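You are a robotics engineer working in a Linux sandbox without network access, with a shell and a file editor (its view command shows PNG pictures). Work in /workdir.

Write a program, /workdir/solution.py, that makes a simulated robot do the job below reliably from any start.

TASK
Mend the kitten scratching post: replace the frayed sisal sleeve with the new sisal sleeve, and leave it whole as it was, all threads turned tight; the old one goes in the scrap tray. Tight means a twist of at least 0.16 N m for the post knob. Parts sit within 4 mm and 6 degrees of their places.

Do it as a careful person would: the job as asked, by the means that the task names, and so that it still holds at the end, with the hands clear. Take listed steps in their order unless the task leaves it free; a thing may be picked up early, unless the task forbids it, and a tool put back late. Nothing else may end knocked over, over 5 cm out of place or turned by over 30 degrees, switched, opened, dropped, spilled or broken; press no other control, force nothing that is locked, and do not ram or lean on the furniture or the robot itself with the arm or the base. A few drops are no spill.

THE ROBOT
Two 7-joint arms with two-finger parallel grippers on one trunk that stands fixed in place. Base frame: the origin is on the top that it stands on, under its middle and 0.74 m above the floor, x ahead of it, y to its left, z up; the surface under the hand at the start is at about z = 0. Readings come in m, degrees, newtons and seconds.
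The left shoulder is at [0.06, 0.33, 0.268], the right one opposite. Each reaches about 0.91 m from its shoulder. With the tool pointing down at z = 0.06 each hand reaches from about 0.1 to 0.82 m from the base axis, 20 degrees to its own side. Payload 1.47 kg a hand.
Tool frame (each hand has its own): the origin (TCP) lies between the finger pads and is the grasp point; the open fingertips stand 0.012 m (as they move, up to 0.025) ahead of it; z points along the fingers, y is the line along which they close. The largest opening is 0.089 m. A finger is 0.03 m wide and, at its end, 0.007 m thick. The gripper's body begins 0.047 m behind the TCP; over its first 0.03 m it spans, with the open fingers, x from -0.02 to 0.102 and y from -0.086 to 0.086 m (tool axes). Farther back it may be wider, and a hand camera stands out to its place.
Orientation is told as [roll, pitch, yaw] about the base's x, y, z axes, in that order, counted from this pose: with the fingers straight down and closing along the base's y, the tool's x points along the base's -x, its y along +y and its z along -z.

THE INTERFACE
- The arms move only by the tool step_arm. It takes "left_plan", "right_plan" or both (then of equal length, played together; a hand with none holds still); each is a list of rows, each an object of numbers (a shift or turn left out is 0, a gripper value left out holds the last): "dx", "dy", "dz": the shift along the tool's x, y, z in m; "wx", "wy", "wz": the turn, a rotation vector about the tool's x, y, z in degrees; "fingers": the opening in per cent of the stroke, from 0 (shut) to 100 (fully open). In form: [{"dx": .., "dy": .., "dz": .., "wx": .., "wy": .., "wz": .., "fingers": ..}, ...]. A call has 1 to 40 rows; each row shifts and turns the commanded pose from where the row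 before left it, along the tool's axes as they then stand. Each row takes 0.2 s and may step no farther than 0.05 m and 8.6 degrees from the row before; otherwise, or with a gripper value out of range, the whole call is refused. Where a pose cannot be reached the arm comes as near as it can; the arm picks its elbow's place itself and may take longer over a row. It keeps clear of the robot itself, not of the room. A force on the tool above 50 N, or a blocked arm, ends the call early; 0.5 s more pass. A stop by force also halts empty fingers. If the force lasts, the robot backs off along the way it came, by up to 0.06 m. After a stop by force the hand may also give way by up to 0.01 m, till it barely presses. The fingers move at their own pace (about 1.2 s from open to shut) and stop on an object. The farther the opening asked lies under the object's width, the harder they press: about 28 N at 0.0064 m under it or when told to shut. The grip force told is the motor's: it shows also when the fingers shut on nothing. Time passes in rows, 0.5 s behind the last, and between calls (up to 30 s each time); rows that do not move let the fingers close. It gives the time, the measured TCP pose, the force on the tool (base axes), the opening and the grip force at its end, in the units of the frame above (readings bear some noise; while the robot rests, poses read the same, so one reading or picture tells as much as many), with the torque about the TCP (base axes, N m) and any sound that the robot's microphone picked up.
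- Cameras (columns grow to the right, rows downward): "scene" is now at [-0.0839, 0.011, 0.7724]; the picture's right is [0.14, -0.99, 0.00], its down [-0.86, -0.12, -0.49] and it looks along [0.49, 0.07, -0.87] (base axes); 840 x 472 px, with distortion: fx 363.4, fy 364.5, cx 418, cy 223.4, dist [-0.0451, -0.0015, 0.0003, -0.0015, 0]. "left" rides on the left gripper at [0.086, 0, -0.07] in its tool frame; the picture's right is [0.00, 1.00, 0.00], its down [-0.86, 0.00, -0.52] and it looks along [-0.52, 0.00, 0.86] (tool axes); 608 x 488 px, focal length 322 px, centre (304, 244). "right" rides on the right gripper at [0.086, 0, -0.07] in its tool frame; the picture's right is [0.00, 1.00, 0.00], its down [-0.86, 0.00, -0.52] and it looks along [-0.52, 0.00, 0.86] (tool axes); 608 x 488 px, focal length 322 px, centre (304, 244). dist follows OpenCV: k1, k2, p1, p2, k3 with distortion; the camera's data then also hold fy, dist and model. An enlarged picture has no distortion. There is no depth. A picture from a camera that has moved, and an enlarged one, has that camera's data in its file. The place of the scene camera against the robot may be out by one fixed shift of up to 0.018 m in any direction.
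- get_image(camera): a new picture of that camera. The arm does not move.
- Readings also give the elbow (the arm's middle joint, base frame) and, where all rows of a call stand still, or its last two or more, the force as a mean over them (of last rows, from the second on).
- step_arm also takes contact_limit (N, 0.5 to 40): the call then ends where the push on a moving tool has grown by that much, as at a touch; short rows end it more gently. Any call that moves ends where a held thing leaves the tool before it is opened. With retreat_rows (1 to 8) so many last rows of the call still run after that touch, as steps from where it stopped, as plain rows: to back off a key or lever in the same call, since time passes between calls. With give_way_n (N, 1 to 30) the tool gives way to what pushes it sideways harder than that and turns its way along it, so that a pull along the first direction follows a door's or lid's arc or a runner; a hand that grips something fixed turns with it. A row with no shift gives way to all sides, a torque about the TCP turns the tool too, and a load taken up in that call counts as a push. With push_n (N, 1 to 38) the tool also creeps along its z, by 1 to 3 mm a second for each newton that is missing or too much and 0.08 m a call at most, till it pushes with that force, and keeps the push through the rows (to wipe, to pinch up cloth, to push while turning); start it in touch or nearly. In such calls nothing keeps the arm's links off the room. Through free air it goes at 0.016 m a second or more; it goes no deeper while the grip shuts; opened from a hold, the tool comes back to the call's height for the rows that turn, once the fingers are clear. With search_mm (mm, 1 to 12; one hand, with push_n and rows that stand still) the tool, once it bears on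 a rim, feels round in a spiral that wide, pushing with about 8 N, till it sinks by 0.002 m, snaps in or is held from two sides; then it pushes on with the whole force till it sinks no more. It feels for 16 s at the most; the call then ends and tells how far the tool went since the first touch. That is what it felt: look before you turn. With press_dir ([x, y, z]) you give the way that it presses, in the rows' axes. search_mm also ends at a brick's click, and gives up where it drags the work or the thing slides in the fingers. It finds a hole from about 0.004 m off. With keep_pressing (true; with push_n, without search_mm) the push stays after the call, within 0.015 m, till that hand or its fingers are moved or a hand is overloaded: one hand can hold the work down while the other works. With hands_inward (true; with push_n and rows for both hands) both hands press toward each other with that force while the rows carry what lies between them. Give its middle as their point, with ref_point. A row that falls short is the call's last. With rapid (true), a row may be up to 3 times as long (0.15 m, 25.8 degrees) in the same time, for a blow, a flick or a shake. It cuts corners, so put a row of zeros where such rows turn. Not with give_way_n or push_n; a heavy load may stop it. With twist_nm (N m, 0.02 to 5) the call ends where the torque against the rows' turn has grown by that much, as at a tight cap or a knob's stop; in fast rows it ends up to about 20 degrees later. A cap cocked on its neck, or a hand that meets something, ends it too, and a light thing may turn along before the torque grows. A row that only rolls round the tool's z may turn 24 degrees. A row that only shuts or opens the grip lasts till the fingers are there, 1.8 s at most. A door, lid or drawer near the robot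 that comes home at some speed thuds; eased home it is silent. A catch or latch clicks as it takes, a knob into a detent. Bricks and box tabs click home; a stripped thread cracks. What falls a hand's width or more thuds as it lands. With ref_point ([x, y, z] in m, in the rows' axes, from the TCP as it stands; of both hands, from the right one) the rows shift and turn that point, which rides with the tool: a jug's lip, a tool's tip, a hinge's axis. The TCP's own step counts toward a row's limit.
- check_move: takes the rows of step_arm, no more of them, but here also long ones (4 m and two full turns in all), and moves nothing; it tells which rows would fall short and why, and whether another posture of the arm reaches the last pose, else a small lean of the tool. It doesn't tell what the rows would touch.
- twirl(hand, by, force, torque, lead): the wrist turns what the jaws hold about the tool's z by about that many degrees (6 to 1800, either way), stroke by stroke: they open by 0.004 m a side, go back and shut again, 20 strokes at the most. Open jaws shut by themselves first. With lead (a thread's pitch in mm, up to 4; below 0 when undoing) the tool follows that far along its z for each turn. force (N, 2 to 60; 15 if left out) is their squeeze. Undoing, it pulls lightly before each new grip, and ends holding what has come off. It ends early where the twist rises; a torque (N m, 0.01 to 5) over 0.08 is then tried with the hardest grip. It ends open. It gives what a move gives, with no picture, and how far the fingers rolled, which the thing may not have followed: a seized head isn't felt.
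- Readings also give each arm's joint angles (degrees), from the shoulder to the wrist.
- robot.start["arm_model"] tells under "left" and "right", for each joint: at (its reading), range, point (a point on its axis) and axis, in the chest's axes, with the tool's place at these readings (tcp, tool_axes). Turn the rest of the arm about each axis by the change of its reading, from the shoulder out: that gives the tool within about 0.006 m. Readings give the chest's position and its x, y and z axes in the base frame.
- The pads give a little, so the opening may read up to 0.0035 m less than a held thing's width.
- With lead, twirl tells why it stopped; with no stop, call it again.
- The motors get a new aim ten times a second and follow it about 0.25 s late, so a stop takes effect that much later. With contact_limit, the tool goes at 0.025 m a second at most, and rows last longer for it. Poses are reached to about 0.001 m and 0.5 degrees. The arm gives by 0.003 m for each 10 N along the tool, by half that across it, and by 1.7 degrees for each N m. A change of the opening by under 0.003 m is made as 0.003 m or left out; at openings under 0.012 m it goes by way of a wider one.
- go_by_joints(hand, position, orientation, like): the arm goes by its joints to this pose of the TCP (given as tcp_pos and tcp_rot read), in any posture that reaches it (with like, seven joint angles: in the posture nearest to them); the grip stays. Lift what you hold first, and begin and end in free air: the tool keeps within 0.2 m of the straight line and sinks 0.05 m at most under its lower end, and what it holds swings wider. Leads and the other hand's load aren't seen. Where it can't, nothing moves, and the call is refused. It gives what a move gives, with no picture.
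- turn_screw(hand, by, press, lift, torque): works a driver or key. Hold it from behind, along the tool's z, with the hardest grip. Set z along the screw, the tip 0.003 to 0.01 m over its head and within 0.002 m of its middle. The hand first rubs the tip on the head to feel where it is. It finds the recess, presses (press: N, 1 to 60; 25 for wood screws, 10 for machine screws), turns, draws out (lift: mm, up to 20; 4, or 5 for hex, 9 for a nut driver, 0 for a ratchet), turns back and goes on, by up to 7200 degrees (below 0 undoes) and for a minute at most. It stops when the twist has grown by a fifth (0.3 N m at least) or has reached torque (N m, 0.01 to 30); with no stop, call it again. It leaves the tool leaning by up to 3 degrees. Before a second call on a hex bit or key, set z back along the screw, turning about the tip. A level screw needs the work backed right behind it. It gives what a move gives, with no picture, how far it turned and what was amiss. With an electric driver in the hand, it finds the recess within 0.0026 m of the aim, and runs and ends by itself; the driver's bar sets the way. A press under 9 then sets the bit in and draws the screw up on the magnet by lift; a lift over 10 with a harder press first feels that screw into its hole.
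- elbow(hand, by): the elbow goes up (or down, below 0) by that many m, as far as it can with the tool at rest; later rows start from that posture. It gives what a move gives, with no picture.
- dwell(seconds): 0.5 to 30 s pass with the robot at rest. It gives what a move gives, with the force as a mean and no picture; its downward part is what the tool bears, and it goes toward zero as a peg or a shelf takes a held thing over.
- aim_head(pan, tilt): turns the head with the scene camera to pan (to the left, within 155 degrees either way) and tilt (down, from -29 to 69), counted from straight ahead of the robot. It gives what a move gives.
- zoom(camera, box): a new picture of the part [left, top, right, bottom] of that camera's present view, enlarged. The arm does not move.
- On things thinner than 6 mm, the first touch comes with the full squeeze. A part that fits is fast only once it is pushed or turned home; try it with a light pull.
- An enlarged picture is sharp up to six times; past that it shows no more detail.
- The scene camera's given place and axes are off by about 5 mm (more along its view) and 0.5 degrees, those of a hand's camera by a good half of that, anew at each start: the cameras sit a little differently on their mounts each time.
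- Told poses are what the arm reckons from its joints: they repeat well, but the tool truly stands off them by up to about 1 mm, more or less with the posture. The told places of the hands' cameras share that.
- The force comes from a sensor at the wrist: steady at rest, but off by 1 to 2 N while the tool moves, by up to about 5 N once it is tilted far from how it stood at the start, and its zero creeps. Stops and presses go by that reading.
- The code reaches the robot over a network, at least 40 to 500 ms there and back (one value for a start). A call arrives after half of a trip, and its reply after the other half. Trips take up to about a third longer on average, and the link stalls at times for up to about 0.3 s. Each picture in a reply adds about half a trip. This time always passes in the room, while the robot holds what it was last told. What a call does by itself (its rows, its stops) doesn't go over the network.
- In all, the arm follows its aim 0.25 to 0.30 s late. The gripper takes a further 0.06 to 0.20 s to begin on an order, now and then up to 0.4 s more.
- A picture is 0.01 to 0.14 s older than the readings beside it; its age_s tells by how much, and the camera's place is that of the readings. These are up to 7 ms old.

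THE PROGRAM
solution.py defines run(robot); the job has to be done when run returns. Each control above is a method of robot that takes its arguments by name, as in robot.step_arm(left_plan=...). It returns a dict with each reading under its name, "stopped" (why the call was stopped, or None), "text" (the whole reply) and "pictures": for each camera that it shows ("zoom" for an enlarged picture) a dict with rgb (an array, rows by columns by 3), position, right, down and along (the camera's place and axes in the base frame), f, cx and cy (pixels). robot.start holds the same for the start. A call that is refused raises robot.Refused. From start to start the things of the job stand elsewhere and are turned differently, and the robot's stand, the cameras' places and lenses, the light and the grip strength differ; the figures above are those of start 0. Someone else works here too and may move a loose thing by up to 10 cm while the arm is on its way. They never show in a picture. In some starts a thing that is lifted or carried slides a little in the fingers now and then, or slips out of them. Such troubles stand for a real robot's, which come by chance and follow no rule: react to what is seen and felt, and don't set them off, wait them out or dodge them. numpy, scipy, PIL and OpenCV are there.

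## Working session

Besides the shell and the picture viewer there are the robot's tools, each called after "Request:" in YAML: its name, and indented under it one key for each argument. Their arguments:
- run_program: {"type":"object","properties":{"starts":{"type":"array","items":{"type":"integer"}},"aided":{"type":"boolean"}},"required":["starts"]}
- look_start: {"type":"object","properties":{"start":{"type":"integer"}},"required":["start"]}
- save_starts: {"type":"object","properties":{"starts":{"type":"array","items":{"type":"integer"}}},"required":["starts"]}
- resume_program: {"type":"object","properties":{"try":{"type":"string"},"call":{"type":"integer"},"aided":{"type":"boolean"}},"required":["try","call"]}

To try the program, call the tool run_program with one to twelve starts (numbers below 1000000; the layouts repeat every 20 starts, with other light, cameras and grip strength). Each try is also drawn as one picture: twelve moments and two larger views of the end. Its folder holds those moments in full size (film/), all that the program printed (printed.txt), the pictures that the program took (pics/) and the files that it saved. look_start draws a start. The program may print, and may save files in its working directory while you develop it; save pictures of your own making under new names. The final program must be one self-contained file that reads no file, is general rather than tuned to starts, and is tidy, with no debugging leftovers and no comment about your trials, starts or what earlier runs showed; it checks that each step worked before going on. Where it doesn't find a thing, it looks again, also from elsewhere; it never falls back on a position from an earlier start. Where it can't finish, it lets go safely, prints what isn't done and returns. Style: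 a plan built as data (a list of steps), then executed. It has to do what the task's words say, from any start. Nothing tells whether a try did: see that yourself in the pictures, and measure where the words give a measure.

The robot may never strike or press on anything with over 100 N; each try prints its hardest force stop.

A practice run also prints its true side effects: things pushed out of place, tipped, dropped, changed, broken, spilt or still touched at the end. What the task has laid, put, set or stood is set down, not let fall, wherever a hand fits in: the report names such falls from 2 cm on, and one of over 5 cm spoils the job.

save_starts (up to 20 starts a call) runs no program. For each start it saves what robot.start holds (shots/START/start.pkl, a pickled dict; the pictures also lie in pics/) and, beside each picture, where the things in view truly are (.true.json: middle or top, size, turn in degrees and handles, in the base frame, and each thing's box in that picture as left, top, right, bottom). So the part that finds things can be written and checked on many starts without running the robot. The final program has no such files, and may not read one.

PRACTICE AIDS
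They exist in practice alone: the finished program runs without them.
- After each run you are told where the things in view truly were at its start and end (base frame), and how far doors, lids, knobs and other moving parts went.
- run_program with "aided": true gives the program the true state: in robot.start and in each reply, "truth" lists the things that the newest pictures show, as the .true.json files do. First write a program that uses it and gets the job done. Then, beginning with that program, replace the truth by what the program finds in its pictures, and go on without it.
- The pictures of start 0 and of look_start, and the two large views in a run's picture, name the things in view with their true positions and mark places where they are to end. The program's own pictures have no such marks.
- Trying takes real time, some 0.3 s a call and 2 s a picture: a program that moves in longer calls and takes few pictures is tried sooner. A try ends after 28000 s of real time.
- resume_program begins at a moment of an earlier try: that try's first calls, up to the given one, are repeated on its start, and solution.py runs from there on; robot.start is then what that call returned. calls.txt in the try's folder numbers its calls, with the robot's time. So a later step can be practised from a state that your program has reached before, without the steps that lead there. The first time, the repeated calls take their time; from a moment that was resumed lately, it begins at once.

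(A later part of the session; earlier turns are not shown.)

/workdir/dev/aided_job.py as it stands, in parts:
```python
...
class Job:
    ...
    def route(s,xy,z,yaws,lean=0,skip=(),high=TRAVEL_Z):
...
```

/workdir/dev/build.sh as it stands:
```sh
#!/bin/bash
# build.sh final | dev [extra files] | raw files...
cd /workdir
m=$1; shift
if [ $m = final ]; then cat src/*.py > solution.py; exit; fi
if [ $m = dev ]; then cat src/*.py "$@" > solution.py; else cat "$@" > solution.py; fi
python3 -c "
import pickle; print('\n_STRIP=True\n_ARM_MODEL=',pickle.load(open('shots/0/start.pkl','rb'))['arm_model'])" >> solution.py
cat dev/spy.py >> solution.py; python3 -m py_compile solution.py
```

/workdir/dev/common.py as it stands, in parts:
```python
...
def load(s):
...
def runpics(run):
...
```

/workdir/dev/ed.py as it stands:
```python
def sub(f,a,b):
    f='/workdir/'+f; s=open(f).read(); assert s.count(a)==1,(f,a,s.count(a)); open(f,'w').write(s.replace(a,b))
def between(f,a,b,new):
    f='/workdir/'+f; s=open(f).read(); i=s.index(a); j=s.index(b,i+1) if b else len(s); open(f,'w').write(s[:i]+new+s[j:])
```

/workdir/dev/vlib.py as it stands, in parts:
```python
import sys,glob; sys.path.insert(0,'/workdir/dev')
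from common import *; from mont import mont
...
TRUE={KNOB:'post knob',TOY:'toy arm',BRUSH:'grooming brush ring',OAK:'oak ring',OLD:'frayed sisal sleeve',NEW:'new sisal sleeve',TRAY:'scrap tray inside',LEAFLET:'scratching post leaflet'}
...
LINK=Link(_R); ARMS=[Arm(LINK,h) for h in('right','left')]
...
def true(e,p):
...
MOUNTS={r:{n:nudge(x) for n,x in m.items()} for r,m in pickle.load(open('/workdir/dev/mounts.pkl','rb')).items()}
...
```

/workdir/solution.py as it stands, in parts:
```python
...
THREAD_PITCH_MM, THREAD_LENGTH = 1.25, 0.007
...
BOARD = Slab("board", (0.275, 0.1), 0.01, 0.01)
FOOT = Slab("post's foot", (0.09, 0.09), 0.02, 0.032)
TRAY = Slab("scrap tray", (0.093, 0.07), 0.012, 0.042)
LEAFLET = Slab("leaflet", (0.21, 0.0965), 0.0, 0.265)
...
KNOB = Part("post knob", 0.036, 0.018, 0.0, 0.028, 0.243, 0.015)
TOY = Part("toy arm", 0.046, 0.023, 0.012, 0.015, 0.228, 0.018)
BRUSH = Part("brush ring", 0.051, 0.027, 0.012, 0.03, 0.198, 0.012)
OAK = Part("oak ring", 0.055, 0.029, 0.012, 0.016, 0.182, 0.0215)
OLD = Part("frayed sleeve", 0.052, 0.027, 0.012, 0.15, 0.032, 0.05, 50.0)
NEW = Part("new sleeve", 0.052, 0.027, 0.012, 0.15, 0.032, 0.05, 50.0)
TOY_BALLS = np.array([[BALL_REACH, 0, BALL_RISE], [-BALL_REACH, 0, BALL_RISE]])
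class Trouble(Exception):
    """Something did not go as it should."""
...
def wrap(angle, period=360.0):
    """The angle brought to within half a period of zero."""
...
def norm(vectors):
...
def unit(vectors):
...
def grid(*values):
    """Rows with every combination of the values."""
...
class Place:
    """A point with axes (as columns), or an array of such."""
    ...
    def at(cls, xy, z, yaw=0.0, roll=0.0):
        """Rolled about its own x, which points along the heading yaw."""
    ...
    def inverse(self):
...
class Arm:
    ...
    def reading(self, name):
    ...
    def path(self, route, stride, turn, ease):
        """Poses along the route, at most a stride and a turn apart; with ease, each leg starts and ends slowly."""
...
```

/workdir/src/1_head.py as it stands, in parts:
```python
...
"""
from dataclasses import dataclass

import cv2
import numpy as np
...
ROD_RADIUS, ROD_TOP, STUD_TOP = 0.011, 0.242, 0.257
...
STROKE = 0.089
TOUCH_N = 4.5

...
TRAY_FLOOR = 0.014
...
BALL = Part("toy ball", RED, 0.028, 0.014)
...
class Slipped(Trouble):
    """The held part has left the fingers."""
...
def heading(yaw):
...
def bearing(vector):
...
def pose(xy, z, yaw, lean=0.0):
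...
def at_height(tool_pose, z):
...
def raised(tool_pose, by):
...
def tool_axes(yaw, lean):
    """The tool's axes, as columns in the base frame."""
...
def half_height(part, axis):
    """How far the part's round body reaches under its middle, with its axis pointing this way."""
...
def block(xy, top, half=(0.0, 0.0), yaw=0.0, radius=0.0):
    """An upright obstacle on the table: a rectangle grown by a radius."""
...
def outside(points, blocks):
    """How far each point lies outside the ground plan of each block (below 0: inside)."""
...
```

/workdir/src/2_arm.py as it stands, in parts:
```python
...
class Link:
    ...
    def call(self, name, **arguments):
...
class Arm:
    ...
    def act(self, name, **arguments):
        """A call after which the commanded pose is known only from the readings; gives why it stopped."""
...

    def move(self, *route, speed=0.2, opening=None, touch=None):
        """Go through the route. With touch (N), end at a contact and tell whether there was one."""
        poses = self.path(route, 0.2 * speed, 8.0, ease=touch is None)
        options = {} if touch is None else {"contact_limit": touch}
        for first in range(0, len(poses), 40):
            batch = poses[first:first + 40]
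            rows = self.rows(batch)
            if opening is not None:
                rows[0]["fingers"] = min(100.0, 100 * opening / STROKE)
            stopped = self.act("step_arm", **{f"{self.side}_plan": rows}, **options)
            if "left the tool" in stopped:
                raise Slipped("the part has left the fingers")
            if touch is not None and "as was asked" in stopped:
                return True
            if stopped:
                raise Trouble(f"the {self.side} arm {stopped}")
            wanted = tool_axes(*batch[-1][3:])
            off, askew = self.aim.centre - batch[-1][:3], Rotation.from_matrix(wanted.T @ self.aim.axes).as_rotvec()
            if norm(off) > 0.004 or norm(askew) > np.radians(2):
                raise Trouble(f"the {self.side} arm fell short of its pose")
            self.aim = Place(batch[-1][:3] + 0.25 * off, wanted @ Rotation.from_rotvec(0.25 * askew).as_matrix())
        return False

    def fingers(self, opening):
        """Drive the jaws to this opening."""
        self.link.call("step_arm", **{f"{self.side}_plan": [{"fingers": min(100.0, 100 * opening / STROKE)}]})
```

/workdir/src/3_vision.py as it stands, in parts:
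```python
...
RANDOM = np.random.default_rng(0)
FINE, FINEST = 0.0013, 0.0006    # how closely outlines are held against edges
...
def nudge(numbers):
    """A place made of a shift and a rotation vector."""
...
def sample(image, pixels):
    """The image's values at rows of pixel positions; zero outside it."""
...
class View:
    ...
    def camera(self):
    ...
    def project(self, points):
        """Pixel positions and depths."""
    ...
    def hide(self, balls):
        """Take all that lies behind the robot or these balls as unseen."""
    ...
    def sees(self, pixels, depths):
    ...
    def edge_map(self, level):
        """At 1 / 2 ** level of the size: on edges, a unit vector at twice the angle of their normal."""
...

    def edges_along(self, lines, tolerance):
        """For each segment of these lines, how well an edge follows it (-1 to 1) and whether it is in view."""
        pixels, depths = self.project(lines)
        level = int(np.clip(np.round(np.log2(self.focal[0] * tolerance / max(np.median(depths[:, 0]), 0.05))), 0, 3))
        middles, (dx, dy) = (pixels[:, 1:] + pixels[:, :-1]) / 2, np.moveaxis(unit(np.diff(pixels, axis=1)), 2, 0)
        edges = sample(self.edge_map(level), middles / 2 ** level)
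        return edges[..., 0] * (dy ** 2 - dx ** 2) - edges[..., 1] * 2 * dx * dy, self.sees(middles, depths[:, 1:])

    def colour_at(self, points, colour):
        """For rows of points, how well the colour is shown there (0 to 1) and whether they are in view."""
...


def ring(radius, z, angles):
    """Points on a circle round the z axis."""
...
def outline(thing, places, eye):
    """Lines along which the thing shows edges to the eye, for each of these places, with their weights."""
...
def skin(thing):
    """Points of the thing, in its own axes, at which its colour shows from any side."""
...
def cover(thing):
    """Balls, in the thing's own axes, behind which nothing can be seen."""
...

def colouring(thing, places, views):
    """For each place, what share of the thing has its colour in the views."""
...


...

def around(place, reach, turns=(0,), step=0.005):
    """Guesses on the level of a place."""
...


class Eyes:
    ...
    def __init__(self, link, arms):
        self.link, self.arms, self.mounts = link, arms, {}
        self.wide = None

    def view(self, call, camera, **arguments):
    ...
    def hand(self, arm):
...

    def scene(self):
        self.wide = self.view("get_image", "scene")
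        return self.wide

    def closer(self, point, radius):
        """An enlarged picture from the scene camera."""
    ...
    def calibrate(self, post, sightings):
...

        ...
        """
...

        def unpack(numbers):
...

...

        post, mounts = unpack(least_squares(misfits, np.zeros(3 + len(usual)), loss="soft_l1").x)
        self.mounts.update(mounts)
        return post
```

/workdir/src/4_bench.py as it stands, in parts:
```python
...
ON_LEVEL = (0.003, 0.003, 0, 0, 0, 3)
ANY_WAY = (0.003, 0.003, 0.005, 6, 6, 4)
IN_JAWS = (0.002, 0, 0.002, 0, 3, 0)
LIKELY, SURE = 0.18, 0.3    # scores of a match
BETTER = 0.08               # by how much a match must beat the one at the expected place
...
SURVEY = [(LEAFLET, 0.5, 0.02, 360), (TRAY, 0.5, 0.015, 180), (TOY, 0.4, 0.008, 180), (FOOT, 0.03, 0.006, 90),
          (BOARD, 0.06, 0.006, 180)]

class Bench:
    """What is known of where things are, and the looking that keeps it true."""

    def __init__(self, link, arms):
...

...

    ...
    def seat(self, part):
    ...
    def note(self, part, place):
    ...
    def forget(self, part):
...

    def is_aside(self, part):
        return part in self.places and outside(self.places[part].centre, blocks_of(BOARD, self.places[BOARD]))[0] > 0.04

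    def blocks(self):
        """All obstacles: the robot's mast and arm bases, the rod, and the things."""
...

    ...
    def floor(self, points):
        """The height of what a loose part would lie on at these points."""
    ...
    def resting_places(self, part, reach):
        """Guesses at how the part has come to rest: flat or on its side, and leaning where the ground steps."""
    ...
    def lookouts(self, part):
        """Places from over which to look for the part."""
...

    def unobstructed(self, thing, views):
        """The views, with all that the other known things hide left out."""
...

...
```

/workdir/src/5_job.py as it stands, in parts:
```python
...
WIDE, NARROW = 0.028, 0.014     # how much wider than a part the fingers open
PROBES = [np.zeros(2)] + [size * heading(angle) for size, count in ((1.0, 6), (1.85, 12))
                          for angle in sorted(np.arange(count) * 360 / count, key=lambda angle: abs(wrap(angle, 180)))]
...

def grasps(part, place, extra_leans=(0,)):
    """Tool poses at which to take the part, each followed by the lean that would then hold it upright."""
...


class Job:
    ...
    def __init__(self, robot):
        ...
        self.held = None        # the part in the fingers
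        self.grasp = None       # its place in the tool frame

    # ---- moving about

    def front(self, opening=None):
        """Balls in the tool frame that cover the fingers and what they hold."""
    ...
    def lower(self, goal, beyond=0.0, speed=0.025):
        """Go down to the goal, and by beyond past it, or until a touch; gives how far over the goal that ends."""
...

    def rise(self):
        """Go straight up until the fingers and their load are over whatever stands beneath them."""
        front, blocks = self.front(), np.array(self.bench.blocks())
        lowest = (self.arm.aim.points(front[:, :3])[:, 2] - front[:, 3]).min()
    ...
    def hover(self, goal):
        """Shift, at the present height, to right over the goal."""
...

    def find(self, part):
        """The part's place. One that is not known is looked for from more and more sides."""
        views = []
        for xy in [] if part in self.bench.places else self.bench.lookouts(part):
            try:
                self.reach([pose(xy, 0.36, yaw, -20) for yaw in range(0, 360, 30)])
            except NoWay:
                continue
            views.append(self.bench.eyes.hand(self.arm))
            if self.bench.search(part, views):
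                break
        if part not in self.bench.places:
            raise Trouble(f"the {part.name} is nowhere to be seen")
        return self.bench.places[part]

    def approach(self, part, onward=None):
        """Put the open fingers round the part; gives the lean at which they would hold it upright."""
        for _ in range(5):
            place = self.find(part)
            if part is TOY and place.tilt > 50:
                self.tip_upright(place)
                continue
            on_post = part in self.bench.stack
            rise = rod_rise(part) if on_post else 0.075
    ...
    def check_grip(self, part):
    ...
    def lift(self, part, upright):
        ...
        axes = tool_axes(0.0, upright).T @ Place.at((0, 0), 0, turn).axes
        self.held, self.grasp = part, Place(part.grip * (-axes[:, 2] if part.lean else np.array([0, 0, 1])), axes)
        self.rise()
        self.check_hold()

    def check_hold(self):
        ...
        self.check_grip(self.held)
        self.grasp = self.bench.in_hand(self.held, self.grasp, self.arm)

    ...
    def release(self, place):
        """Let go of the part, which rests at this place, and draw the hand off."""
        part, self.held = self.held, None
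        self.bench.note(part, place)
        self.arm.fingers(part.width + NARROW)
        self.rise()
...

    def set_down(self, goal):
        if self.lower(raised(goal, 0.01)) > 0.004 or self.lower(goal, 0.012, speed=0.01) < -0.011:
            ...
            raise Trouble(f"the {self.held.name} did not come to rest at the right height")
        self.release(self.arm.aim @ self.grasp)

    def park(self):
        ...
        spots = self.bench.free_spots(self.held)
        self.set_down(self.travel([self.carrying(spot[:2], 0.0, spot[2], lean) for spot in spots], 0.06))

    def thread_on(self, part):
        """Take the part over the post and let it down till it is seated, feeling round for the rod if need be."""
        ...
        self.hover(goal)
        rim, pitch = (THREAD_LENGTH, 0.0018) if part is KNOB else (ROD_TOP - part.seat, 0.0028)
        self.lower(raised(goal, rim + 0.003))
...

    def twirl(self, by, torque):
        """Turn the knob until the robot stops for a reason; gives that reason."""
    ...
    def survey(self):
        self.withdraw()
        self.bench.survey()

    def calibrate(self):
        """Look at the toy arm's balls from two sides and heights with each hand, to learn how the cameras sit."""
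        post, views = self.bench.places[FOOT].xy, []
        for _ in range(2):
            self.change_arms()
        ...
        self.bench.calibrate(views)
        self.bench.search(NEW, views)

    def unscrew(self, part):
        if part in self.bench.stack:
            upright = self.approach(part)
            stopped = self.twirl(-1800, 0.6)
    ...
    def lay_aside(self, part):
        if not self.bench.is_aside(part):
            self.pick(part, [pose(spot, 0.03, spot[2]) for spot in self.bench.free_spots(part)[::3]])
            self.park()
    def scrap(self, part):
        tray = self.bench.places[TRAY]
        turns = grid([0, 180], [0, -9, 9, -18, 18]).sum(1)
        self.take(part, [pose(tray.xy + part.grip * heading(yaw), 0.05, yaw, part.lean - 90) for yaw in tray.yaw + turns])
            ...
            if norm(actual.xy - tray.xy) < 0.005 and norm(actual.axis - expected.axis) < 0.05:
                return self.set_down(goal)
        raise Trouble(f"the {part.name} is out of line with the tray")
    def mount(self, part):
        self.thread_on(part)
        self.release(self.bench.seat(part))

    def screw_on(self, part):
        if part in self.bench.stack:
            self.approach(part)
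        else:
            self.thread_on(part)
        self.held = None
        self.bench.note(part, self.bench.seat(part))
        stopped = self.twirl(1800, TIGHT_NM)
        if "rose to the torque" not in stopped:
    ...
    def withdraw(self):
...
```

```bash
cd /workdir && cat > /tmp/e.py <<'E'
import sys; sys.path.insert(0,'/workdir/dev')
from ed import *
f='src/3_vision.py'
between(f,'    def edges_along(','    def colour_at','''    def edges_at(self, pixels, depths, tolerance):
        """The edges at rows of pixel positions, in a picture whose pixels span about the tolerance."""
        level = int(np.clip(np.round(np.log2(self.focal[0] * tolerance / max(np.median(depths[0]), 0.05))), 0, 3))
        return sample(self.edge_map(level), pixels / 2 ** level)

    def edges_along(self, lines, tolerance):
        """For each segment of these lines, how well an edge follows it (-1 to 1) and whether it is in view."""
        pixels, depths = self.project(lines)
        middles, (dx, dy) = (pixels[:, 1:] + pixels[:, :-1]) / 2, np.moveaxis(unit(np.diff(pixels, axis=1)), 2, 0)
        edges = self.edges_at(middles, depths.T, tolerance)
        return edges[..., 0] * (dy ** 2 - dx ** 2) - edges[..., 1] * 2 * dx * dy, self.sees(middles, depths[:, 1:])

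''')
between(f,'def colouring(','def around(','''def matcher(thing, views):
    """A measure of how well the views show the thing at given places: about 0.5 where it is, about 0 elsewhere."""
    marks = skin(thing)

    def outline_score(places, tolerance):
        scores = witnesses = 0
        for view in views:
            followed = seen = 0
            for line, weight in outline(thing, places, view.camera.centre):
                fits, shows = view.edges_along(line, tolerance)
                followed, seen = followed + (weight * shows * fits).sum(1), seen + (weight * shows).sum(1)
            scores, witnesses = scores + followed / (np.maximum(seen, 32) + 4), witnesses + np.minimum(seen / 32, 1)
        return scores / np.maximum(witnesses, (1 + len(views)) / 2)

    def measure(places, tolerance):
        fits, shows = np.concatenate([view.colour_at(places.points(marks), thing.colour) for view in views], 2)
        coloured, scores = (shows * fits).sum(1) / (shows.sum(1) + 0.3), np.zeros(len(fits))
        if (coloured > 0.3).any():
            scores[coloured > 0.3] = outline_score(places[coloured > 0.3], tolerance)
        return (scores + 0.2) * coloured - 0.2

    return measure


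def tracker(part, first_place, first_view, view):
    """A measure of how well, at given places, the view repeats the pattern that the part first showed: 1 at best."""
    angles, shares = np.arange(1200) * 137.5, np.linspace(-0.5, 0.5, 1200)
    on_end, ends = np.arange(1200) % 2 * (part.height < part.width), np.sign(shares) * part.height / 2
    points = np.where(on_end[:, None], ring(part.radius * abs(2 * shares[:, None]) ** 0.5, ends, angles),
                      ring(part.radius - 0.001, shares * part.height, angles))
    normals = points * np.where(on_end[:, None], [0, 0, 1], [1, 1, 0])
    points = points[(normals * ((first_place.inverse() @ first_view.camera).centre - points)).sum(1) > 0]
    pixels, depths = first_view.project(first_place[None].points(points))

    def measure(places, tolerance):
        pattern = first_view.edges_at(pixels, depths, tolerance) * first_view.sees(pixels, depths)[..., None]
        edges = view.edges_at(view.project(places.points(points))[0], depths, tolerance)
        return (edges * pattern).sum((1, 2)) / ((pattern ** 2).sum() + 1)

    return measure


def moved(place, numbers, axes=np.eye(3)):
    """The place shifted, and turned about its centre, by rows of six numbers that count along these axes."""
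    change = nudge(numbers)
    return Place(place.centre + change.centre @ axes.T, axes @ change.axes @ axes.T @ place.axes)


def refine(measure, place, freedom, axes=np.eye(3), finest=FINE):
    """The best place near this one and its score, by drawing ever closer lots. Freedom is their first spread."""
    mean, factor = np.zeros(6), np.eye(6)
    for tolerance in [*np.geomspace(1.5 * np.median(freedom[:3]), finest, 6), *[finest] * np.count_nonzero(freedom)]:
        lots = mean + np.vstack([0 * mean, RANDOM.standard_normal((200, 6)) @ factor.T])
        scores = measure(moved(place, lots * freedom, axes), tolerance) - 0.002 * lots ** 2 @ np.sign(freedom)
        best, weights = lots[np.argsort(-scores)[:25]], np.linspace(1, 0.1, 25) ** 2
        mean = np.average(best, 0, weights)
        factor = np.linalg.cholesky(np.cov(best.T, aweights=weights) + 0.1 * factor @ factor.T)
    place = moved(place, mean * freedom, axes)
    return place, measure(place[None], finest)[0]


def locate(measure, guesses, freedom, axes=np.eye(3), finest=FINE):
    """The best place that grows from the most promising of these guesses, and its score."""
    batches = np.array_split(np.arange(len(guesses.z)), 1 + len(guesses.z) // 2000)
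    scores, found = np.concatenate([measure(guesses[batch], 1.5 * np.median(freedom[:3])) for batch in batches]), []
    for _ in range(min(2 + len(batches), 12)):
        guess = guesses[np.argmax(scores)]
        found.append(refine(measure, guess, freedom, axes, finest))
        scores[(norm(guesses.centre - guess.centre) < 4 * freedom[0]) & (abs(guesses.axis @ guess.axis) > 0.9)] = -1
    return max(found, key=lambda pair: pair[1])


''')
f='src/4_bench.py'
sub(f,'IN_JAWS = (0.002, 0, 0.002, 0, 3, 0)','IN_JAWS = (0.0007, 0, 0.0007, 0, 1.5, 0)')
sub(f,'LIKELY, SURE = 0.18, 0.3  ','LIKELY, SURE = 0.2, 0.3   ')
between(f,'    def unobstructed(',None,'''    def matcher(self, thing, views, within=None):
        """The thing's matcher in these views, without what the other known things hide."""
        balls = [place.balls(cover(other)) for other, place in self.places.items() if other not in (thing, within)]
        for view in views:
            view.hide(np.vstack([np.zeros((0, 4)), *balls]))
        return matcher(thing, views)

    def survey(self, views):
        """Find the things of the job, save the new sleeve, in these views."""
        self.places.clear()
        for thing, reach, step, period in SURVEY:
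            xy = self.places[TOY].xy if TOY in self.places else (reach, 0.0)
            middle = Place.at(xy, TOY.seat + TOY.height / 2 if thing is TOY else thing.top)
            guesses = around(middle, reach, np.arange(0, period, 6), step)
            place, score = locate(self.matcher(thing, views), guesses, (step / 2, step / 2, 0, 0, 0, 3))
            print('  survey', thing.name, np.round(place.xy, 3), round(place.yaw, 1), round(score, 2))  # DEV
            if score < LIKELY / 2:
                raise Trouble(f"the {thing.name} is not in sight")
            self.note(thing, place)
        self.toy_turn = wrap(self.places[TOY].yaw - self.places[FOOT].yaw)
        for part in (OLD, OAK, BRUSH, TOY, KNOB):
            self.note(part, self.seat(part))

    def calibrate(self, views):
        """Learn the post's exact place, and how the cameras sit, from the toy arm's balls and the foot."""
        toy, foot, sightings = self.places[TOY], self.places[FOOT], []
        for view in views:
            marks = [(BALL, point) for point in TOY_BALLS]
            for thing, point in marks + [(FOOT, np.array([0, 0, foot.z - toy.z]))] * (view.name == "scene"):
                measure = self.matcher(thing, [view], within=TOY)
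                rough, _ = locate(measure, around(Place(toy.points(point)[0], foot.axes), 0.04), ON_LEVEL)
                sight = np.linalg.svd((rough.centre - view.camera.centre)[None])[2].T
                exact, score = refine(measure, rough, (0.008, 0.002, 0.002, 0, 0, 0), sight, FINEST)
                if score > SURE:
                    sightings.append((view, point, exact.centre))
        cameras = [view.name for view, _, _ in sightings]
        if cameras.count("scene") < 2 or len(cameras) - cameras.count("scene") < 4:
            raise Trouble("the toy arm's balls do not show clearly")
        toy = self.eyes.calibrate(toy, sightings)
        self.move_post(Place.at(toy.xy, foot.z, toy.yaw - self.toy_turn))
        for slab in (LEAFLET, TRAY, BOARD):
            self.note(slab, locate(self.matcher(slab, views), around(self.places[slab], 0.06, (-3, 0, 3)), ON_LEVEL)[0])
        foot, _ = refine(self.matcher(FOOT, views), self.places[FOOT], ON_LEVEL)
        self.toy_turn = wrap(toy.yaw - foot.yaw)
        self.move_post(Place.at(toy.xy, foot.z, foot.yaw))

    def move_post(self, foot):
        change = foot @ self.places[FOOT].inverse()
        for thing in (*self.stack, FOOT):
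            self.note(thing, change @ self.places[thing])

    def look_over(self, arm=None):
        """See whether the post, the tray or the leaflet has been moved; an arm's camera then looks at the tray."""
        scene = self.eyes.closer(self.places[FOOT].centre, 0.28)
        for slab in (LEAFLET, TRAY, FOOT):
            measure = self.matcher(slab, [self.eyes.hand(arm) if arm and slab is TRAY else scene])
            known = self.places[slab]
            place, score = recheck(measure, known, around(known, 0.13, np.arange(-30, 31, 6), 0.008), ON_LEVEL)
            if score > SURE and slab is FOOT:
                self.move_post(place)
            elif score > SURE:
                self.note(slab, place)

    def confirm(self, part, arm):
        """With the hand over the part, see where exactly that is; tells whether it is still about there."""
        if part in self.stack:
            self.look_over()
            if part is not TOY:
                return True
        known = self.places[part]
        turns = [0] if known.tilt < 1 and part is not TOY else np.arange(-24, 25, 8)
        place, score = settle(self.matcher(part, [self.eyes.hand(arm)]), around(known, 0.04, turns))
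        print('  confirm', part.name, round(score, 2), np.round(place.centre, 4), round(place.tilt), round(place.yaw, 1))  # DEV
        self.note(part, place)
        if score < LIKELY or norm(place.centre - known.centre) > 0.015:
            self.forget(part)
        return part in self.places

    def in_hand(self, part, grasp, first_sight, arm):
        """The held part's place in the tool frame. First_sight is its place and the view when the jaws had shut."""
        tool, shifts = arm.tool, np.arange(-0.012, 0.013, 0.0015)
        guesses = moved(tool @ grasp, grid(shifts, [0], shifts, [0], np.arange(-12, 13, 2), [0]), tool.axes)
        measure = tracker(part, *first_sight, self.eyes.hand(arm))
        return tool.inverse() @ recheck(measure, tool @ grasp, guesses, IN_JAWS, tool.axes, FINEST)[0]

    def search(self, part, hand_views, least):
        """Look for the part on the rod and all round where it was last; tells whether it scores at least this much."""
        measure = self.matcher(part, [*hand_views[-3:], self.eyes.closer(self.places[FOOT].centre, 0.35)])
        top = max([FOOT.top] + [other.seat + other.height for other in self.stack])
        on_rod = Place.at(self.places[FOOT].xy, (KNOB.seat + THREAD_LENGTH if part is KNOB else top) + part.height / 2)
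        place, score = max(settle(measure, self.resting_places(part, 0.45)),
                           locate(measure, around(on_rod, 0, np.arange(0, 180, 6)), ON_LEVEL), key=lambda pair: pair[1])
        print('  search', part.name, round(score, 2), np.round(place.centre, 4), round(place.tilt), round(place.yaw, 1))  # DEV
        if score >= least:
            self.note(part, place)
        return part in self.places


''')
sub(f,'''

class Bench:''','''

def recheck(measure, place, guesses, freedom, axes=np.eye(3), finest=FINE):
    """The place, or one that grows from the guesses and scores clearly better; with its score."""
    score = measure(place[None], finest)[0]
    other, other_score = locate(measure, guesses, freedom, axes, finest)
    print('  recheck %.2f %.2f' % (score, other_score), *np.round(1000 * (other.centre - place.centre) @ axes, 1), '|', *np.round(Rotation.from_matrix(other.axes @ place.axes.T).as_rotvec(degrees=True) @ axes, 1))  # DEV
    return (other, other_score) if other_score > max(score + BETTER, LIKELY) else (place, score)


def settle(measure, guesses):
    """A part's place and its score: resting as one of the guesses does, unless it clearly lies otherwise."""
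    place, _ = locate(measure, guesses, ON_LEVEL)
    return recheck(measure, place, place[None], ANY_WAY)


class Bench:''')
sub('dev/build.sh','then cat src/*.py > solution.py','then cat src/*.py | grep -v "# DEV$" > solution.py')
E
python3 /tmp/e.py
cat > /tmp/c.py <<'E'
exec(open('/workdir/dev/vlib.py').read())
for run in ['011_start1','011_start2','012_start3','009_start7','009_start3','009_start4','009_start10']:
    L=runpics(run); b=Bench(LINK,ARMS); M=MOUNTS[run]; first=None
    if run<'010': print(run,[e['tag'] for e in L])
    for i,e in enumerate(L):
        if e['args']['camera']=='scene': continue
        arm=[a for a in ARMS if a.side==e['args']['camera']][0]; LINK.now=e['now']
        p=OLD if 'frayed' in e['tag'] else NEW
        if arm.reading('grasp_force')<8 or norm(true(e,p).centre-arm.tool.centre)>.06: first=None; continue
        v=view(e,M); t=true(e,p)
        if first is None: first=(t,v); g=arm.tool.inverse()@t; continue
        b.eyes.hand=lambda a:v; print(run,i,p.name,'true',np.round(1000*((arm.tool.inverse()@t).centre-g.centre),1),e['truth'][TRUE[p]]['tilt'],end=''); b.in_hand(p,g,first,arm)
E
time python3 /tmp/c.py
```

```text
012_start3 46 new sleeve true [-0.6 -0.8 -0.4] 0  recheck 0.47 0.65 -0.9 0.0 -0.2 | -0.0 0.1 -0.0
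012_start3 47 new sleeve true [ 0.4 -0.8 -0.4] 1  recheck 0.54 0.65 -0.5 0.0 -0.4 | 0.0 1.2 0.0
012_start3 55 new sleeve true [ 0.4 -0.7 -1.3] 0  recheck 0.59 0.71 -0.4 -0.0 -0.5 | 0.0 0.1 0.0
012_start3 56 new sleeve true [-0.3 -0.9 -1.1] 0  recheck 0.59 0.67 -0.6 0.0 -0.2 | -0.0 -0.6 -0.0
012_start3 64 new sleeve true [ 0.1 -0.2 -0.7] 0  recheck 0.67 0.65 -4.6 -0.0 -4.4 | -0.0 -0.1 -0.0
012_start3 65 new sleeve true [ 0.4 -0.1  0.3] 0  recheck 0.68 0.69 0.2 0.0 -0.2 | -0.0 -0.2 -0.0
012_start3 73 new sleeve true [ 0.2 -0.4 -0.7] 0  recheck 0.59 0.65 1.6 -0.0 -1.9 | -0.0 2.3 -0.0
012_start3 74 new sleeve true [ 0.4  0.1 -0.1] 1  recheck 0.59 0.72 -0.7 -0.0 -0.3 | -0.0 -0.3 -0.0
012_start3 82 new sleeve true [ 0.4 -0.4 -0.2] 0  recheck 0.73 0.77 0.1 0.0 -0.5 | -0.0 -0.2 -0.0
012_start3 83 new sleeve true [ 2.2 -0.4  0.5] 0  recheck 0.45 0.70 2.5 -0.0 0.5 | 0.0 0.5 0.0
009_start7 ['survey', 'hover new sleeve', 'hover2 new sleeve', 'around new sleeve', 'gripped new sleeve', 'carried', 'carried', 'calib', 'calib', 'calib', 'calib']
009_start7 5 new sleeve true [-1.1 -0.6  0.1] 1  recheck 0.78 0.80 -0.1 -0.0 -0.3 | -0.0 -0.2 -0.0
009_start7 6 new sleeve true [ 3.6 -0.6  2. ] 3  recheck 0.47 0.83 -1.0 -0.0 -1.8 | 0.0 -2.7 0.0
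009_start3 ['survey', 'hover new sleeve', 'hover2 new sleeve', 'around new sleeve', 'gripped new sleeve', 'carried', 'carried', 'calib', 'calib', 'calib', 'calib']
009_start3 5 new sleeve true [-0.6  0.5 -0.1] 0  recheck 0.67 0.72 0.3 0.0 -0.1 | 0.0 0.1 0.0
009_start3 6 new sleeve true [1.  0.2 0.2] 1  recheck 0.53 0.84 1.3 0.0 -0.3 | 0.0 -0.4 -0.0
009_start4 ['survey', 'hover new sleeve', 'hover2 new sleeve', 'around new sleeve', 'gripped new sleeve', 'carried', 'carried', 'calib', 'calib', 'calib', 'calib']
009_start4 5 new sleeve true [-0.4 -0.4 -0.5] 0  recheck 0.76 0.77 -0.0 0.0 -0.0 | -0.0 -0.2 -0.0
009_start4 6 new sleeve true [ 0.3  0.3 -0.1] 0  recheck 0.83 0.92 -0.4 -0.0 -0.1 | -0.0 0.1 -0.0
009_start10 ['survey', 'hover new sleeve', 'hover2 new sleeve', 'around new sleeve', 'gripped new sleeve', 'carried', 'carried', 'calib', 'calib', 'calib', 'calib']
009_start10 5 new sleeve true [0.1 0.1 0.3] 0  recheck 0.80 0.81 0.2 -0.0 -0.0 | -0.0 -0.6 -0.0
009_start10 6 new sleeve true [-0.1  0.2 -0.2] 0  recheck 0.85 0.96 -0.4 0.0 -0.1 | -0.0 0.1 -0.0
real	0m5.175s
user	0m5.266s
sys	0m0.466s
```

```bash
cd /workdir
cat dev/t1.py; grep -v "check\| pic" runs/014_start3/log.txt | sed 's/ q \[[^]]*\]//; s/step_ //' | cut -c1-170 | head -50
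```

```text
def run(robot):
    L=Link(robot); a=Arm(L,'left'); g=a.pose; g[:2]=[.2395,.1702]
    def rep(*t): 
        L.call('get_image',camera='scene'); T=robot.T
        print(*t,L.now['t'],np.round(a.reading('tcp_pos')*1000,1).tolist(),a.reading('tcp_rot').tolist(),a.reading('wrist_force').tolist(),T['new sisal sleeve']['centre'],T['new sisal sleeve']['tilt'],T.get('kitten post foot',{}).get('centre'))
    a.move(at_height(g,.371),speed=.03)
    for d,off,gw,cl in (((0,0),0,2,8),((2.5,0),0,1,10),((0,2.5),1.5,2,12)):
        p=pose(g[:2]+np.array(d)/1000-.125*np.radians(off)*heading(g[3]),.371,g[3],50+off); a.move(p,speed=.02); rep('  in',d,off,gw)
        for z in (.35,.26,.17,.15):
            rows=a.rows(a.path([at_height(a.pose,max(z,a.pose[2]-.15))],.002 if z==.35 else .005,8,False)); st=a.act('step_arm',left_plan=rows,give_way_n=gw,contact_limit=cl); rep('  down',z,st[25:70])
        for z in (.27,.372):
            rows=a.rows(a.path([at_height(a.pose,max(z,a.pose[2]))],.01,8,False)); st=a.act('step_arm',left_plan=rows,give_way_n=gw)
        rep('  up',st[:60])
   #1 l t455.4 [0.2396, 0.1702, 0.3702] [0.1, -50.0, 89.7] F [-0.9, -1.0, -2.2] w 0.0524 23.7 
      T new sisal sleeve [0.24, 0.17, 0.319] 17.0 0
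   #2 l t456.2 [0.2397, 0.1703, 0.3704] [0.1, -50.0, 89.8] F [-0.9, -1.1, -2.1] w 0.0524 23.9 
  in (0, 0) 0 2 456.2 [239.7, 170.3, 370.4] [0.1, -50.0, 89.8] [-0.9, -1.1, -2.1] [0.24, 0.17, 0.319] 0 [0.24, 0.17, 0.133]
   #4 l t459.1 [0.2395, 0.1695, 0.3499] [0.0, -50.0, 90.3] F [-1.0, -1.4, -2.3] w 0.0524 23.2 
      T new sisal sleeve [0.239, 0.17, 0.298] 18.0 0
  down 0.35  459.1 [239.5, 169.5, 349.9] [0.0, -50.0, 90.3] [-1.0, -1.4, -2.3] [0.239, 0.17, 0.298] 0 [0.24, 0.17, 0.133]
   #6 l t463.5 [0.2397, 0.1698, 0.2603] [0.1, -50.1, 90.2] F [-0.9, -1.3, -2.0] w 0.0524 23.6 
      T new sisal sleeve [0.24, 0.17, 0.209] 18.0 0
  down 0.26  463.5 [239.7, 169.8, 260.3] [0.1, -50.1, 90.2] [-0.9, -1.3, -2.0] [0.24, 0.17, 0.209] 0 [0.24, 0.17, 0.133]
   #8 l t468.0 [0.2394, 0.1703, 0.1712] [0.0, -50.1, 90.2] F [-1.0, -1.2, -2.0] w 0.0524 23.7 
      T new sisal sleeve [0.239, 0.17, 0.119] 18.0 0
      T new sisal sleeve [0.24, 0.17, 0.119] 18.0 0
  down 0.17  468.0 [239.4, 170.3, 171.2] [0.0, -50.1, 90.2] [-1.0, -1.2, -2.0] [0.24, 0.17, 0.119] 0 [0.24, 0.17, 0.133]
   #10 l t469.6 [0.2401, 0.1694, 0.1586] [0.0, -50.1, 90.3] F [-1.5, -1.4, 0.0] w 0.0524 23.0 stopped in row 5 (left hand): TOUCH
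      T new sisal sleeve [0.24, 0.169, 0.107] 18.0 0
  down 0.15 nd): the force on the tool changed by as much 469.6 [240.1, 169.4, 158.6] [0.0, -50.1, 90.3] [-1.5, -1.4, 0.0] [0.24, 0.169, 0.107] 0 [0.24, 0.17, 0.133]
   #12 l t472.7 [0.2399, 0.169, 0.2697] [0.1, -50.1, 90.2] F [-1.4, 0.0, -2.8] w 0.0524 23.3 
      T new sisal sleeve [0.24, 0.169, 0.218] 18.0 0
   #13 l t475.6 [0.2398, 0.1685, 0.3725] [0.0, -50.0, 90.3] F [-0.9, -1.5, -2.2] w 0.0524 23.4 
      T new sisal sleeve [0.24, 0.169, 0.321] 18.0 0
  up  475.6 [239.8, 168.5, 372.5] [0.0, -50.0, 90.3] [-0.9, -1.5, -2.2] [0.24, 0.169, 0.321] 0 [0.24, 0.17, 0.133]
   #15 l t476.7 [0.2415, 0.1702, 0.3707] [0.1, -50.0, 90.3] F [-1.1, -1.3, -2.3] w 0.0524 24.1 
      T new sisal sleeve [0.242, 0.17, 0.319] 18.0 0
  in (2.5, 0) 0 1 476.7 [241.5, 170.2, 370.7] [0.1, -50.0, 90.3] [-1.1, -1.3, -2.3] [0.242, 0.17, 0.319] 0 [0.24, 0.17, 0.133]
   #17 l t478.7 [0.2419, 0.1691, 0.363] [0.9, -50.1, 89.6] F [-1.4, -1.5, -1.8] w 0.0524 23.8 stopped in row 7 (left hand): TOUCH
      T new sisal sleeve [0.241, 0.169, 0.312] 18.0 1
  down 0.35 nd): the force on the tool changed by as much 478.7 [241.9, 169.1, 363.0] [0.9, -50.1, 89.6] [-1.4, -1.5, -1.8] [0.241, 0.169, 0.312] 1 [0.24, 0.17, 0.133]
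   #19 l t483.6 [0.2407, 0.169, 0.2604] [0.7, -50.5, 89.8] F [-1.3, -1.3, -1.9] w 0.0524 22.9 
      T new sisal sleeve [0.24, 0.169, 0.209] 18.0 1
  down 0.26  483.6 [240.7, 169.0, 260.4] [0.7, -50.5, 89.8] [-1.3, -1.3, -1.9] [0.24, 0.169, 0.209] 1 [0.24, 0.17, 0.133]
   #21 l t488.1 [0.2401, 0.1691, 0.1694] [-0.1, -50.7, 90.5] F [-1.5, 0.0, -2.4] w 0.0524 23.1 
      T new sisal sleeve [0.24, 0.169, 0.118] 18.0 0
  down 0.17  488.1 [240.1, 169.1, 169.4] [-0.1, -50.7, 90.5] [-1.5, 0.0, -2.4] [0.24, 0.169, 0.118] 0 [0.24, 0.17, 0.133]
   #23 l t489.7 [0.24, 0.1692, 0.1585] [-0.1, -50.8, 90.4] F [-1.3, -1.6, -0.4] w 0.0524 23.1 stopped in row 4 (left hand): TOUCH
      T new sisal sleeve [0.24, 0.169, 0.107] 18.0 0
  down 0.15 nd): the force on the tool changed by as much 489.7 [240.0, 169.2, 158.5] [-0.1, -50.8, 90.4] [-1.3, -1.6, -0.4] [0.24, 0.169, 0.107] 0 [0.24, 0.17, 0.133]
   #25 l t492.8 [0.2397, 0.1694, 0.2704] [-0.2, -50.6, 90.5] F [-1.0, -1.2, -2.3] w 0.0524 23.4 
      T new sisal sleeve [0.24, 0.169, 0.219] 18.0 0
   #26 l t495.6 [0.2399, 0.1684, 0.372] [-0.2, -50.4, 90.5] F [-0.9, -1.3, -2.2] w 0.0524 23.3 
      T new sisal sleeve [0.24, 0.169, 0.321] 18.0 0
  up  495.6 [239.9, 168.4, 372.0] [-0.2, -50.4, 90.5] [-0.9, -1.3, -2.2] [0.24, 0.169, 0.321] 0 [0.24, 0.17, 0.133]
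   #28 l t496.6 [0.2394, 0.1696, 0.371] [0.4, -51.4, 90.0] F [-1.0, -1.4, -2.3] w 0.0524 23.7 
      T new sisal sleeve [0.239, 0.171, 0.32] 18.0 1
  in (0, 2.5) 1.5 2 496.6 [239.4, 169.6, 371.0] [0.4, -51.4, 90.0] [-1.0, -1.4, -2.3] [0.239, 0.171, 0.32] 1 [0.24, 0.17, 0.133]
   #30 l t499.5 [0.2399, 0.1698, 0.3497] [0.4, -51.4, 90.0] F [-1.0, -1.4, -2.2] w 0.0524 23.0 
      T new sisal sleeve [0.24, 0.17, 0.298] 18.0 0
  down 0.35  499.5 [239.9, 169.8, 349.7] [0.4, -51.4, 90.0] [-1.0, -1.4, -2.2] [0.24, 0.17, 0.298] 0 [0.24, 0.17, 0.133]
   #32 l t503.8 [0.2395, 0.1699, 0.2604] [-0.3, -51.5, 90.6] F [-0.6, -1.7, -2.0] w 0.0524 23.9 
      T new sisal sleeve [0.24, 0.17, 0.209] 18.0 0
```

```bash
cd /workdir && python3 -c "
import pickle; d=pickle.load(open('shots/0/start.pkl','rb')); print([k for k in d])"
cat > /tmp/e.py <<'E'
import sys; sys.path.insert(0,'/workdir/dev')
from ed import *
sub('src/1_head.py','TOUCH_N = 4.5','TOUCH_N, SEAT_N, GIVE_WAY_N = 4.5, 9.0, 2.0')
sub('src/1_head.py','from dataclasses import dataclass\n','from dataclasses import dataclass\nfrom itertools import cycle\n')
f='src/2_arm.py'
between(f,'    def move(','    def fingers','''    def move(self, *route, speed=0.2, opening=None, touch=None, give_way=None):
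        """Go through the route. With touch (N), end at a contact and tell whether there was one."""
        poses = self.path(route, 0.2 * speed, 8.0, ease=touch is None)
        options = {name: force for name, force in (("contact_limit", touch), ("give_way_n", give_way)) if force}
        for first in range(0, len(poses), 40):
            batch, start = poses[first:first + 40], self.aim
            rows = self.rows(batch)
            if opening is not None:
                rows[0]["fingers"] = min(100.0, 100 * opening / STROKE)
            stopped = self.act("step_arm", **{f"{self.side}_plan": rows}, **options)
            if "left the tool" in stopped:
                raise Slipped("the part has left the fingers")
            if touch and "as was asked" in stopped:
                return True
            if stopped:
                raise Trouble(f"the {self.side} arm {stopped}")
            if not give_way:
                self.arrive(Place(batch[-1][:3], tool_axes(*batch[-1][3:])), norm(batch[-1][:3] - start.centre))
        return False

    def arrive(self, wanted, way):
        """Check that the tool is where it was sent; only what exceeds the arm's slack counts as a change of aim."""
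        off, askew = self.tool.centre - wanted.centre, Rotation.from_matrix(wanted.axes.T @ self.tool.axes).as_rotvec()
        if norm(off) > 0.004 + 0.01 * way or norm(askew) > np.radians(2):
            raise Trouble(f"the {self.side} arm fell short of its pose")
        share = max(0.25, 1 - 0.0006 / max(norm(off), 0.0006))
        self.aim = Place(wanted.centre + share * off, wanted.axes @ Rotation.from_rotvec(0.25 * askew).as_matrix())

''')
f='src/3_vision.py'
sub(f,'''        self.wide = None
''','''        self.glances = cycle(np.add(link.now["head pan, tilt"], [(0, 0), (0, -10), (25, -5), (-25, -5)]).tolist())
        self.wide = None
''')
sub(f,'''    def scene(self):
''','''    def glance(self):
        """A picture from the scene camera, each time with the head turned another way."""
        pan, tilt = next(self.glances)
        if self.wide:
            self.link.call("aim_head", pan=pan, tilt=tilt)
''')
sub(f,'''        post, mounts = unpack(least_squares(misfits, np.zeros(3 + len(usual)), loss="soft_l1").x)
''','''        solved = least_squares(misfits, np.zeros(3 + len(usual)), loss="soft_l1")
        print('  calibrated', len(sightings), np.round(np.percentile(abs(solved.fun), [50, 85, 100]), 1), np.round(solved.x[3:] * usual, 4).tolist())  # DEV
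        if np.percentile(abs(solved.fun), 85) > 4:
            raise Trouble("the pictures of the post disagree")
        post, mounts = unpack(solved.x)
''')
f='src/4_bench.py'
between(f,'    def is_aside(','    def blocks','''    def in_tray(self, part):
        tray = self.places[TRAY]
        return part in self.places and outside(self.places[part].centre, [block(tray.xy, 0, TRAY.half, tray.yaw)])[0] < 0

''')
sub(f,'''        for view in views:
            view.hide(''','''        if FOOT in self.places and thing is not KNOB:
            balls.append(self.places[FOOT].balls(grid([0], [0], np.arange(0, ROD_TOP - FOOT.top, 0.01), [ROD_RADIUS])))
        for view in views:
            view.hide(''')
between(f,'        on_rod = Place.at','        print(\'  search','''        heights = np.arange(KNOB.seat + THREAD_LENGTH if part is KNOB else top, STUD_TOP, 0.005) + part.height / 2
        on_rod = grid(heights, np.arange(0, 180, 6) if part is TOY else [0])
        place, score = max(settle(measure, self.resting_places(part, 0.45)),
                           settle(measure, Place.at(self.places[FOOT].xy, *on_rod.T)), key=lambda pair: pair[1])
''')
f='src/5_job.py'
sub(f,'front, blocks = self.front(), np.array(self.bench.blocks())','front, blocks = self.front(), self.bench.blocks()')
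sub(f,'''    def rise(self):''','''    def slide(self, z, speed):
        """Let the held part down along the rod, giving way sideways, to z or till it rests; gives the way left."""
        for _ in range(6):
            before = self.arm.aim.z
            touched = self.arm.move(at_height(self.arm.pose, z), speed=speed, touch=SEAT_N, give_way=GIVE_WAY_N)
            if not touched or before - self.arm.aim.z < 0.0015:
                break
        return self.arm.aim.z - z

    def rise(self):''')
between(f,'    def find(','    def approach','''    def find(self, part):
        """A part whose place is not known is looked for from more and more sides."""
        if part is self.held or part in self.bench.places:
            return
        views = []
        for xy in self.bench.lookouts(part):
            try:
                self.reach([pose(xy, 0.36, yaw, -20) for yaw in range(0, 360, 30)])
            except NoWay:
                continue
            views.append(self.bench.eyes.hand(self.arm))
            if len(views) > 1 and self.bench.search(part, views[-2:], SURE):
                return
        if not self.bench.search(part, views, LIKELY):
            raise Trouble(f"the {part.name} is nowhere to be seen")

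''')
sub(f,'''            place = self.find(part)
''','''            self.find(part)
            place = self.bench.places[part]
''')
sub(f,'''        self.grasp = None       # its place in the tool frame
''','''        self.grasp = None       # its place in the tool frame
        self.first_sight = None  # its place, and the hand's view of it, when the jaws had shut
''')
sub(f,'''np.array([0, 0, 1])), axes)
''','''np.array([0, 0, 1])), axes)
        self.first_sight = self.arm.tool @ self.grasp, self.bench.eyes.hand(self.arm)
''')
sub(f,'in_hand(self.held, self.grasp, self.arm)','in_hand(self.held, self.grasp, self.first_sight, self.arm)')
sub(f,'''        self.bench.note(part, place)
        self.arm.fingers(part.width + NARROW)''','''        self.bench.note(part, place)
        self.arm.fingers(part.width + NARROW)''')
sub(f,'''        self.release(self.arm.aim @ self.grasp)
''','''        self.release(levelled(self.held, self.arm.aim @ self.grasp, floor))
''')
sub(f,'def set_down(self, goal):','def set_down(self, goal, floor):')
sub(f,'for spot in spots], 0.06))','for spot in spots], 0.06), 0.0)')
sub(f,'return self.set_down(goal)','return self.set_down(goal, TRAY_FLOOR)')
sub(f,'''def grasps(''','''def levelled(part, place, floor):
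    """The place that the part settles into on a level floor."""
    axis = unit(place.axis * ([0, 0, 1] if abs(place.axis[2]) > 0.7 else [1, 1, 0]))
    turn = Rotation.from_rotvec(np.cross(place.axis, axis)).as_matrix()
    return Place(np.r_[place.xy, floor + half_height(part, axis)], turn @ place.axes)


def grasps(''')
between(f,'        rim, pitch = (THREAD_LENGTH','    def twirl','''        self.feel_for_rod(raised(goal, THREAD_LENGTH if part is KNOB else ROD_TOP - part.seat))
        if part is not KNOB:
            self.slide(min(goal[2] + 0.006, self.arm.aim.z), 0.025)
            if self.slide(goal[2] - 0.015, 0.008) - 0.015 > (0.02 if part.lean else 0.005):
                raise Trouble(f"the {part.name} sticks on the rod")
        print('  seated', round(1000 * (self.arm.aim.z - goal[2]), 1))  # DEV
        self.check_grip(part)

    def feel_for_rod(self, on_tip):
        """From over the pose where the held part meets the tip of the rod or stud, try round until it goes on."""
        self.lower(raised(on_tip, 0.003))
        for probe in PROBES:
            shift = (0.0018 if self.held is KNOB else 0.0035) * norm(probe) * heading(on_tip[3] + bearing(probe))
            shifted = pose(on_tip[:2] + shift, *on_tip[2:])
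            self.hover(shifted)
            if self.held is KNOB:
                left = self.lower(raised(shifted, -0.009), speed=0.008)
            else:
                left = self.slide(on_tip[2] - (0.02 if self.held.lean else 0.011), 0.01)
            if left < 0.005:
                return
            self.check_grip(self.held)
            self.arm.move(raised(self.arm.pose, 0.004), speed=0.02)
        raise Trouble(f"the {self.held.name} does not find the rod")

''')
sub(f,'self.bench.survey()','self.bench.survey([self.bench.eyes.glance()])')
sub(f,'''        post, views = self.bench.places[FOOT].xy, []
''','''        self.withdraw()
        self.bench.look_over()
        post = self.bench.places[FOOT].xy
        views = [self.bench.eyes.closer(np.r_[post, 0.1], 0.25)]
''')
sub(f,'self.bench.search(NEW, views)','self.bench.search(NEW, views[1::3], SURE)')
sub(f,'''    def unscrew(self, part):
''','''    def unscrew(self, part):
        self.find(part)
''')
sub(f,'''        if not self.bench.is_aside(part):
''','''        self.find(part)
        if self.held or part in self.bench.stack or self.bench.in_tray(part):
''')
sub(f,'''        tray = self.bench.places[TRAY]
        turns''','''        self.find(part)
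        if self.bench.in_tray(part) and self.bench.places[part].z < TRAY_FLOOR + part.width / 2 + 0.006:
            return
        tray = self.bench.places[TRAY]
        turns''')
sub(f,'''        self.release(self.bench.seat(part))

    def screw_on(self, part):
        if part in self.bench.stack:
            self.approach(part)
        else:
            self.thread_on(part)
''','''        self.release(self.bench.seat(part))
        if abs(wrap(self.bench.places[part].yaw - self.bench.seat(part).yaw, 180)) > 3:
            raise Trouble(f"the {part.name} sits askew")

    def screw_on(self, part):
        self.find(part)
        if part in self.bench.stack:
            self.unscrew(part)
        self.thread_on(part)
''')
E
python3 /tmp/e.py
cat > dev/marks.py <<'E'

_att=attempt
def attempt(job,title,*a): print('==',title,job.arm.link.now['t']); SPY.tag=title; return _att(job,title,*a)
def _tagged(cls,name):
    f=getattr(cls,name)
    def g(s,*a,**k):
        old=SPY.tag; SPY.tag=name+(' '+a[0].name if a and hasattr(a[0],'name') else '')
        try: return f(s,*a,**k)
        finally: SPY.tag=old
    setattr(cls,name,g)
for _n in ('confirm','in_hand','search','look_over'): _tagged(Bench,_n)
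for _n in ('find','lift','calibrate','survey'): _tagged(Job,_n)
E
dev/build.sh dev dev/marks.py; python3 -m pyflakes solution.py 2>/dev/null | head
```

```text
['stopped', 'text', 't', 'left_tcp_pos', 'left_tcp_rot', 'left_wrist_force', 'left_moment', 'left_width', 'left_grasp_force', 'left_joint angles', 'left_elbow', 'right_tcp_pos', 'right_tcp_rot', 'right_wrist_force', 'right_moment', 'right_width', 'right_grasp_force', 'right_joint angles', 'right_elbow', 'chest position', 'chest axes', 'head pan, tilt', 'pictures', 'arm_model']
```

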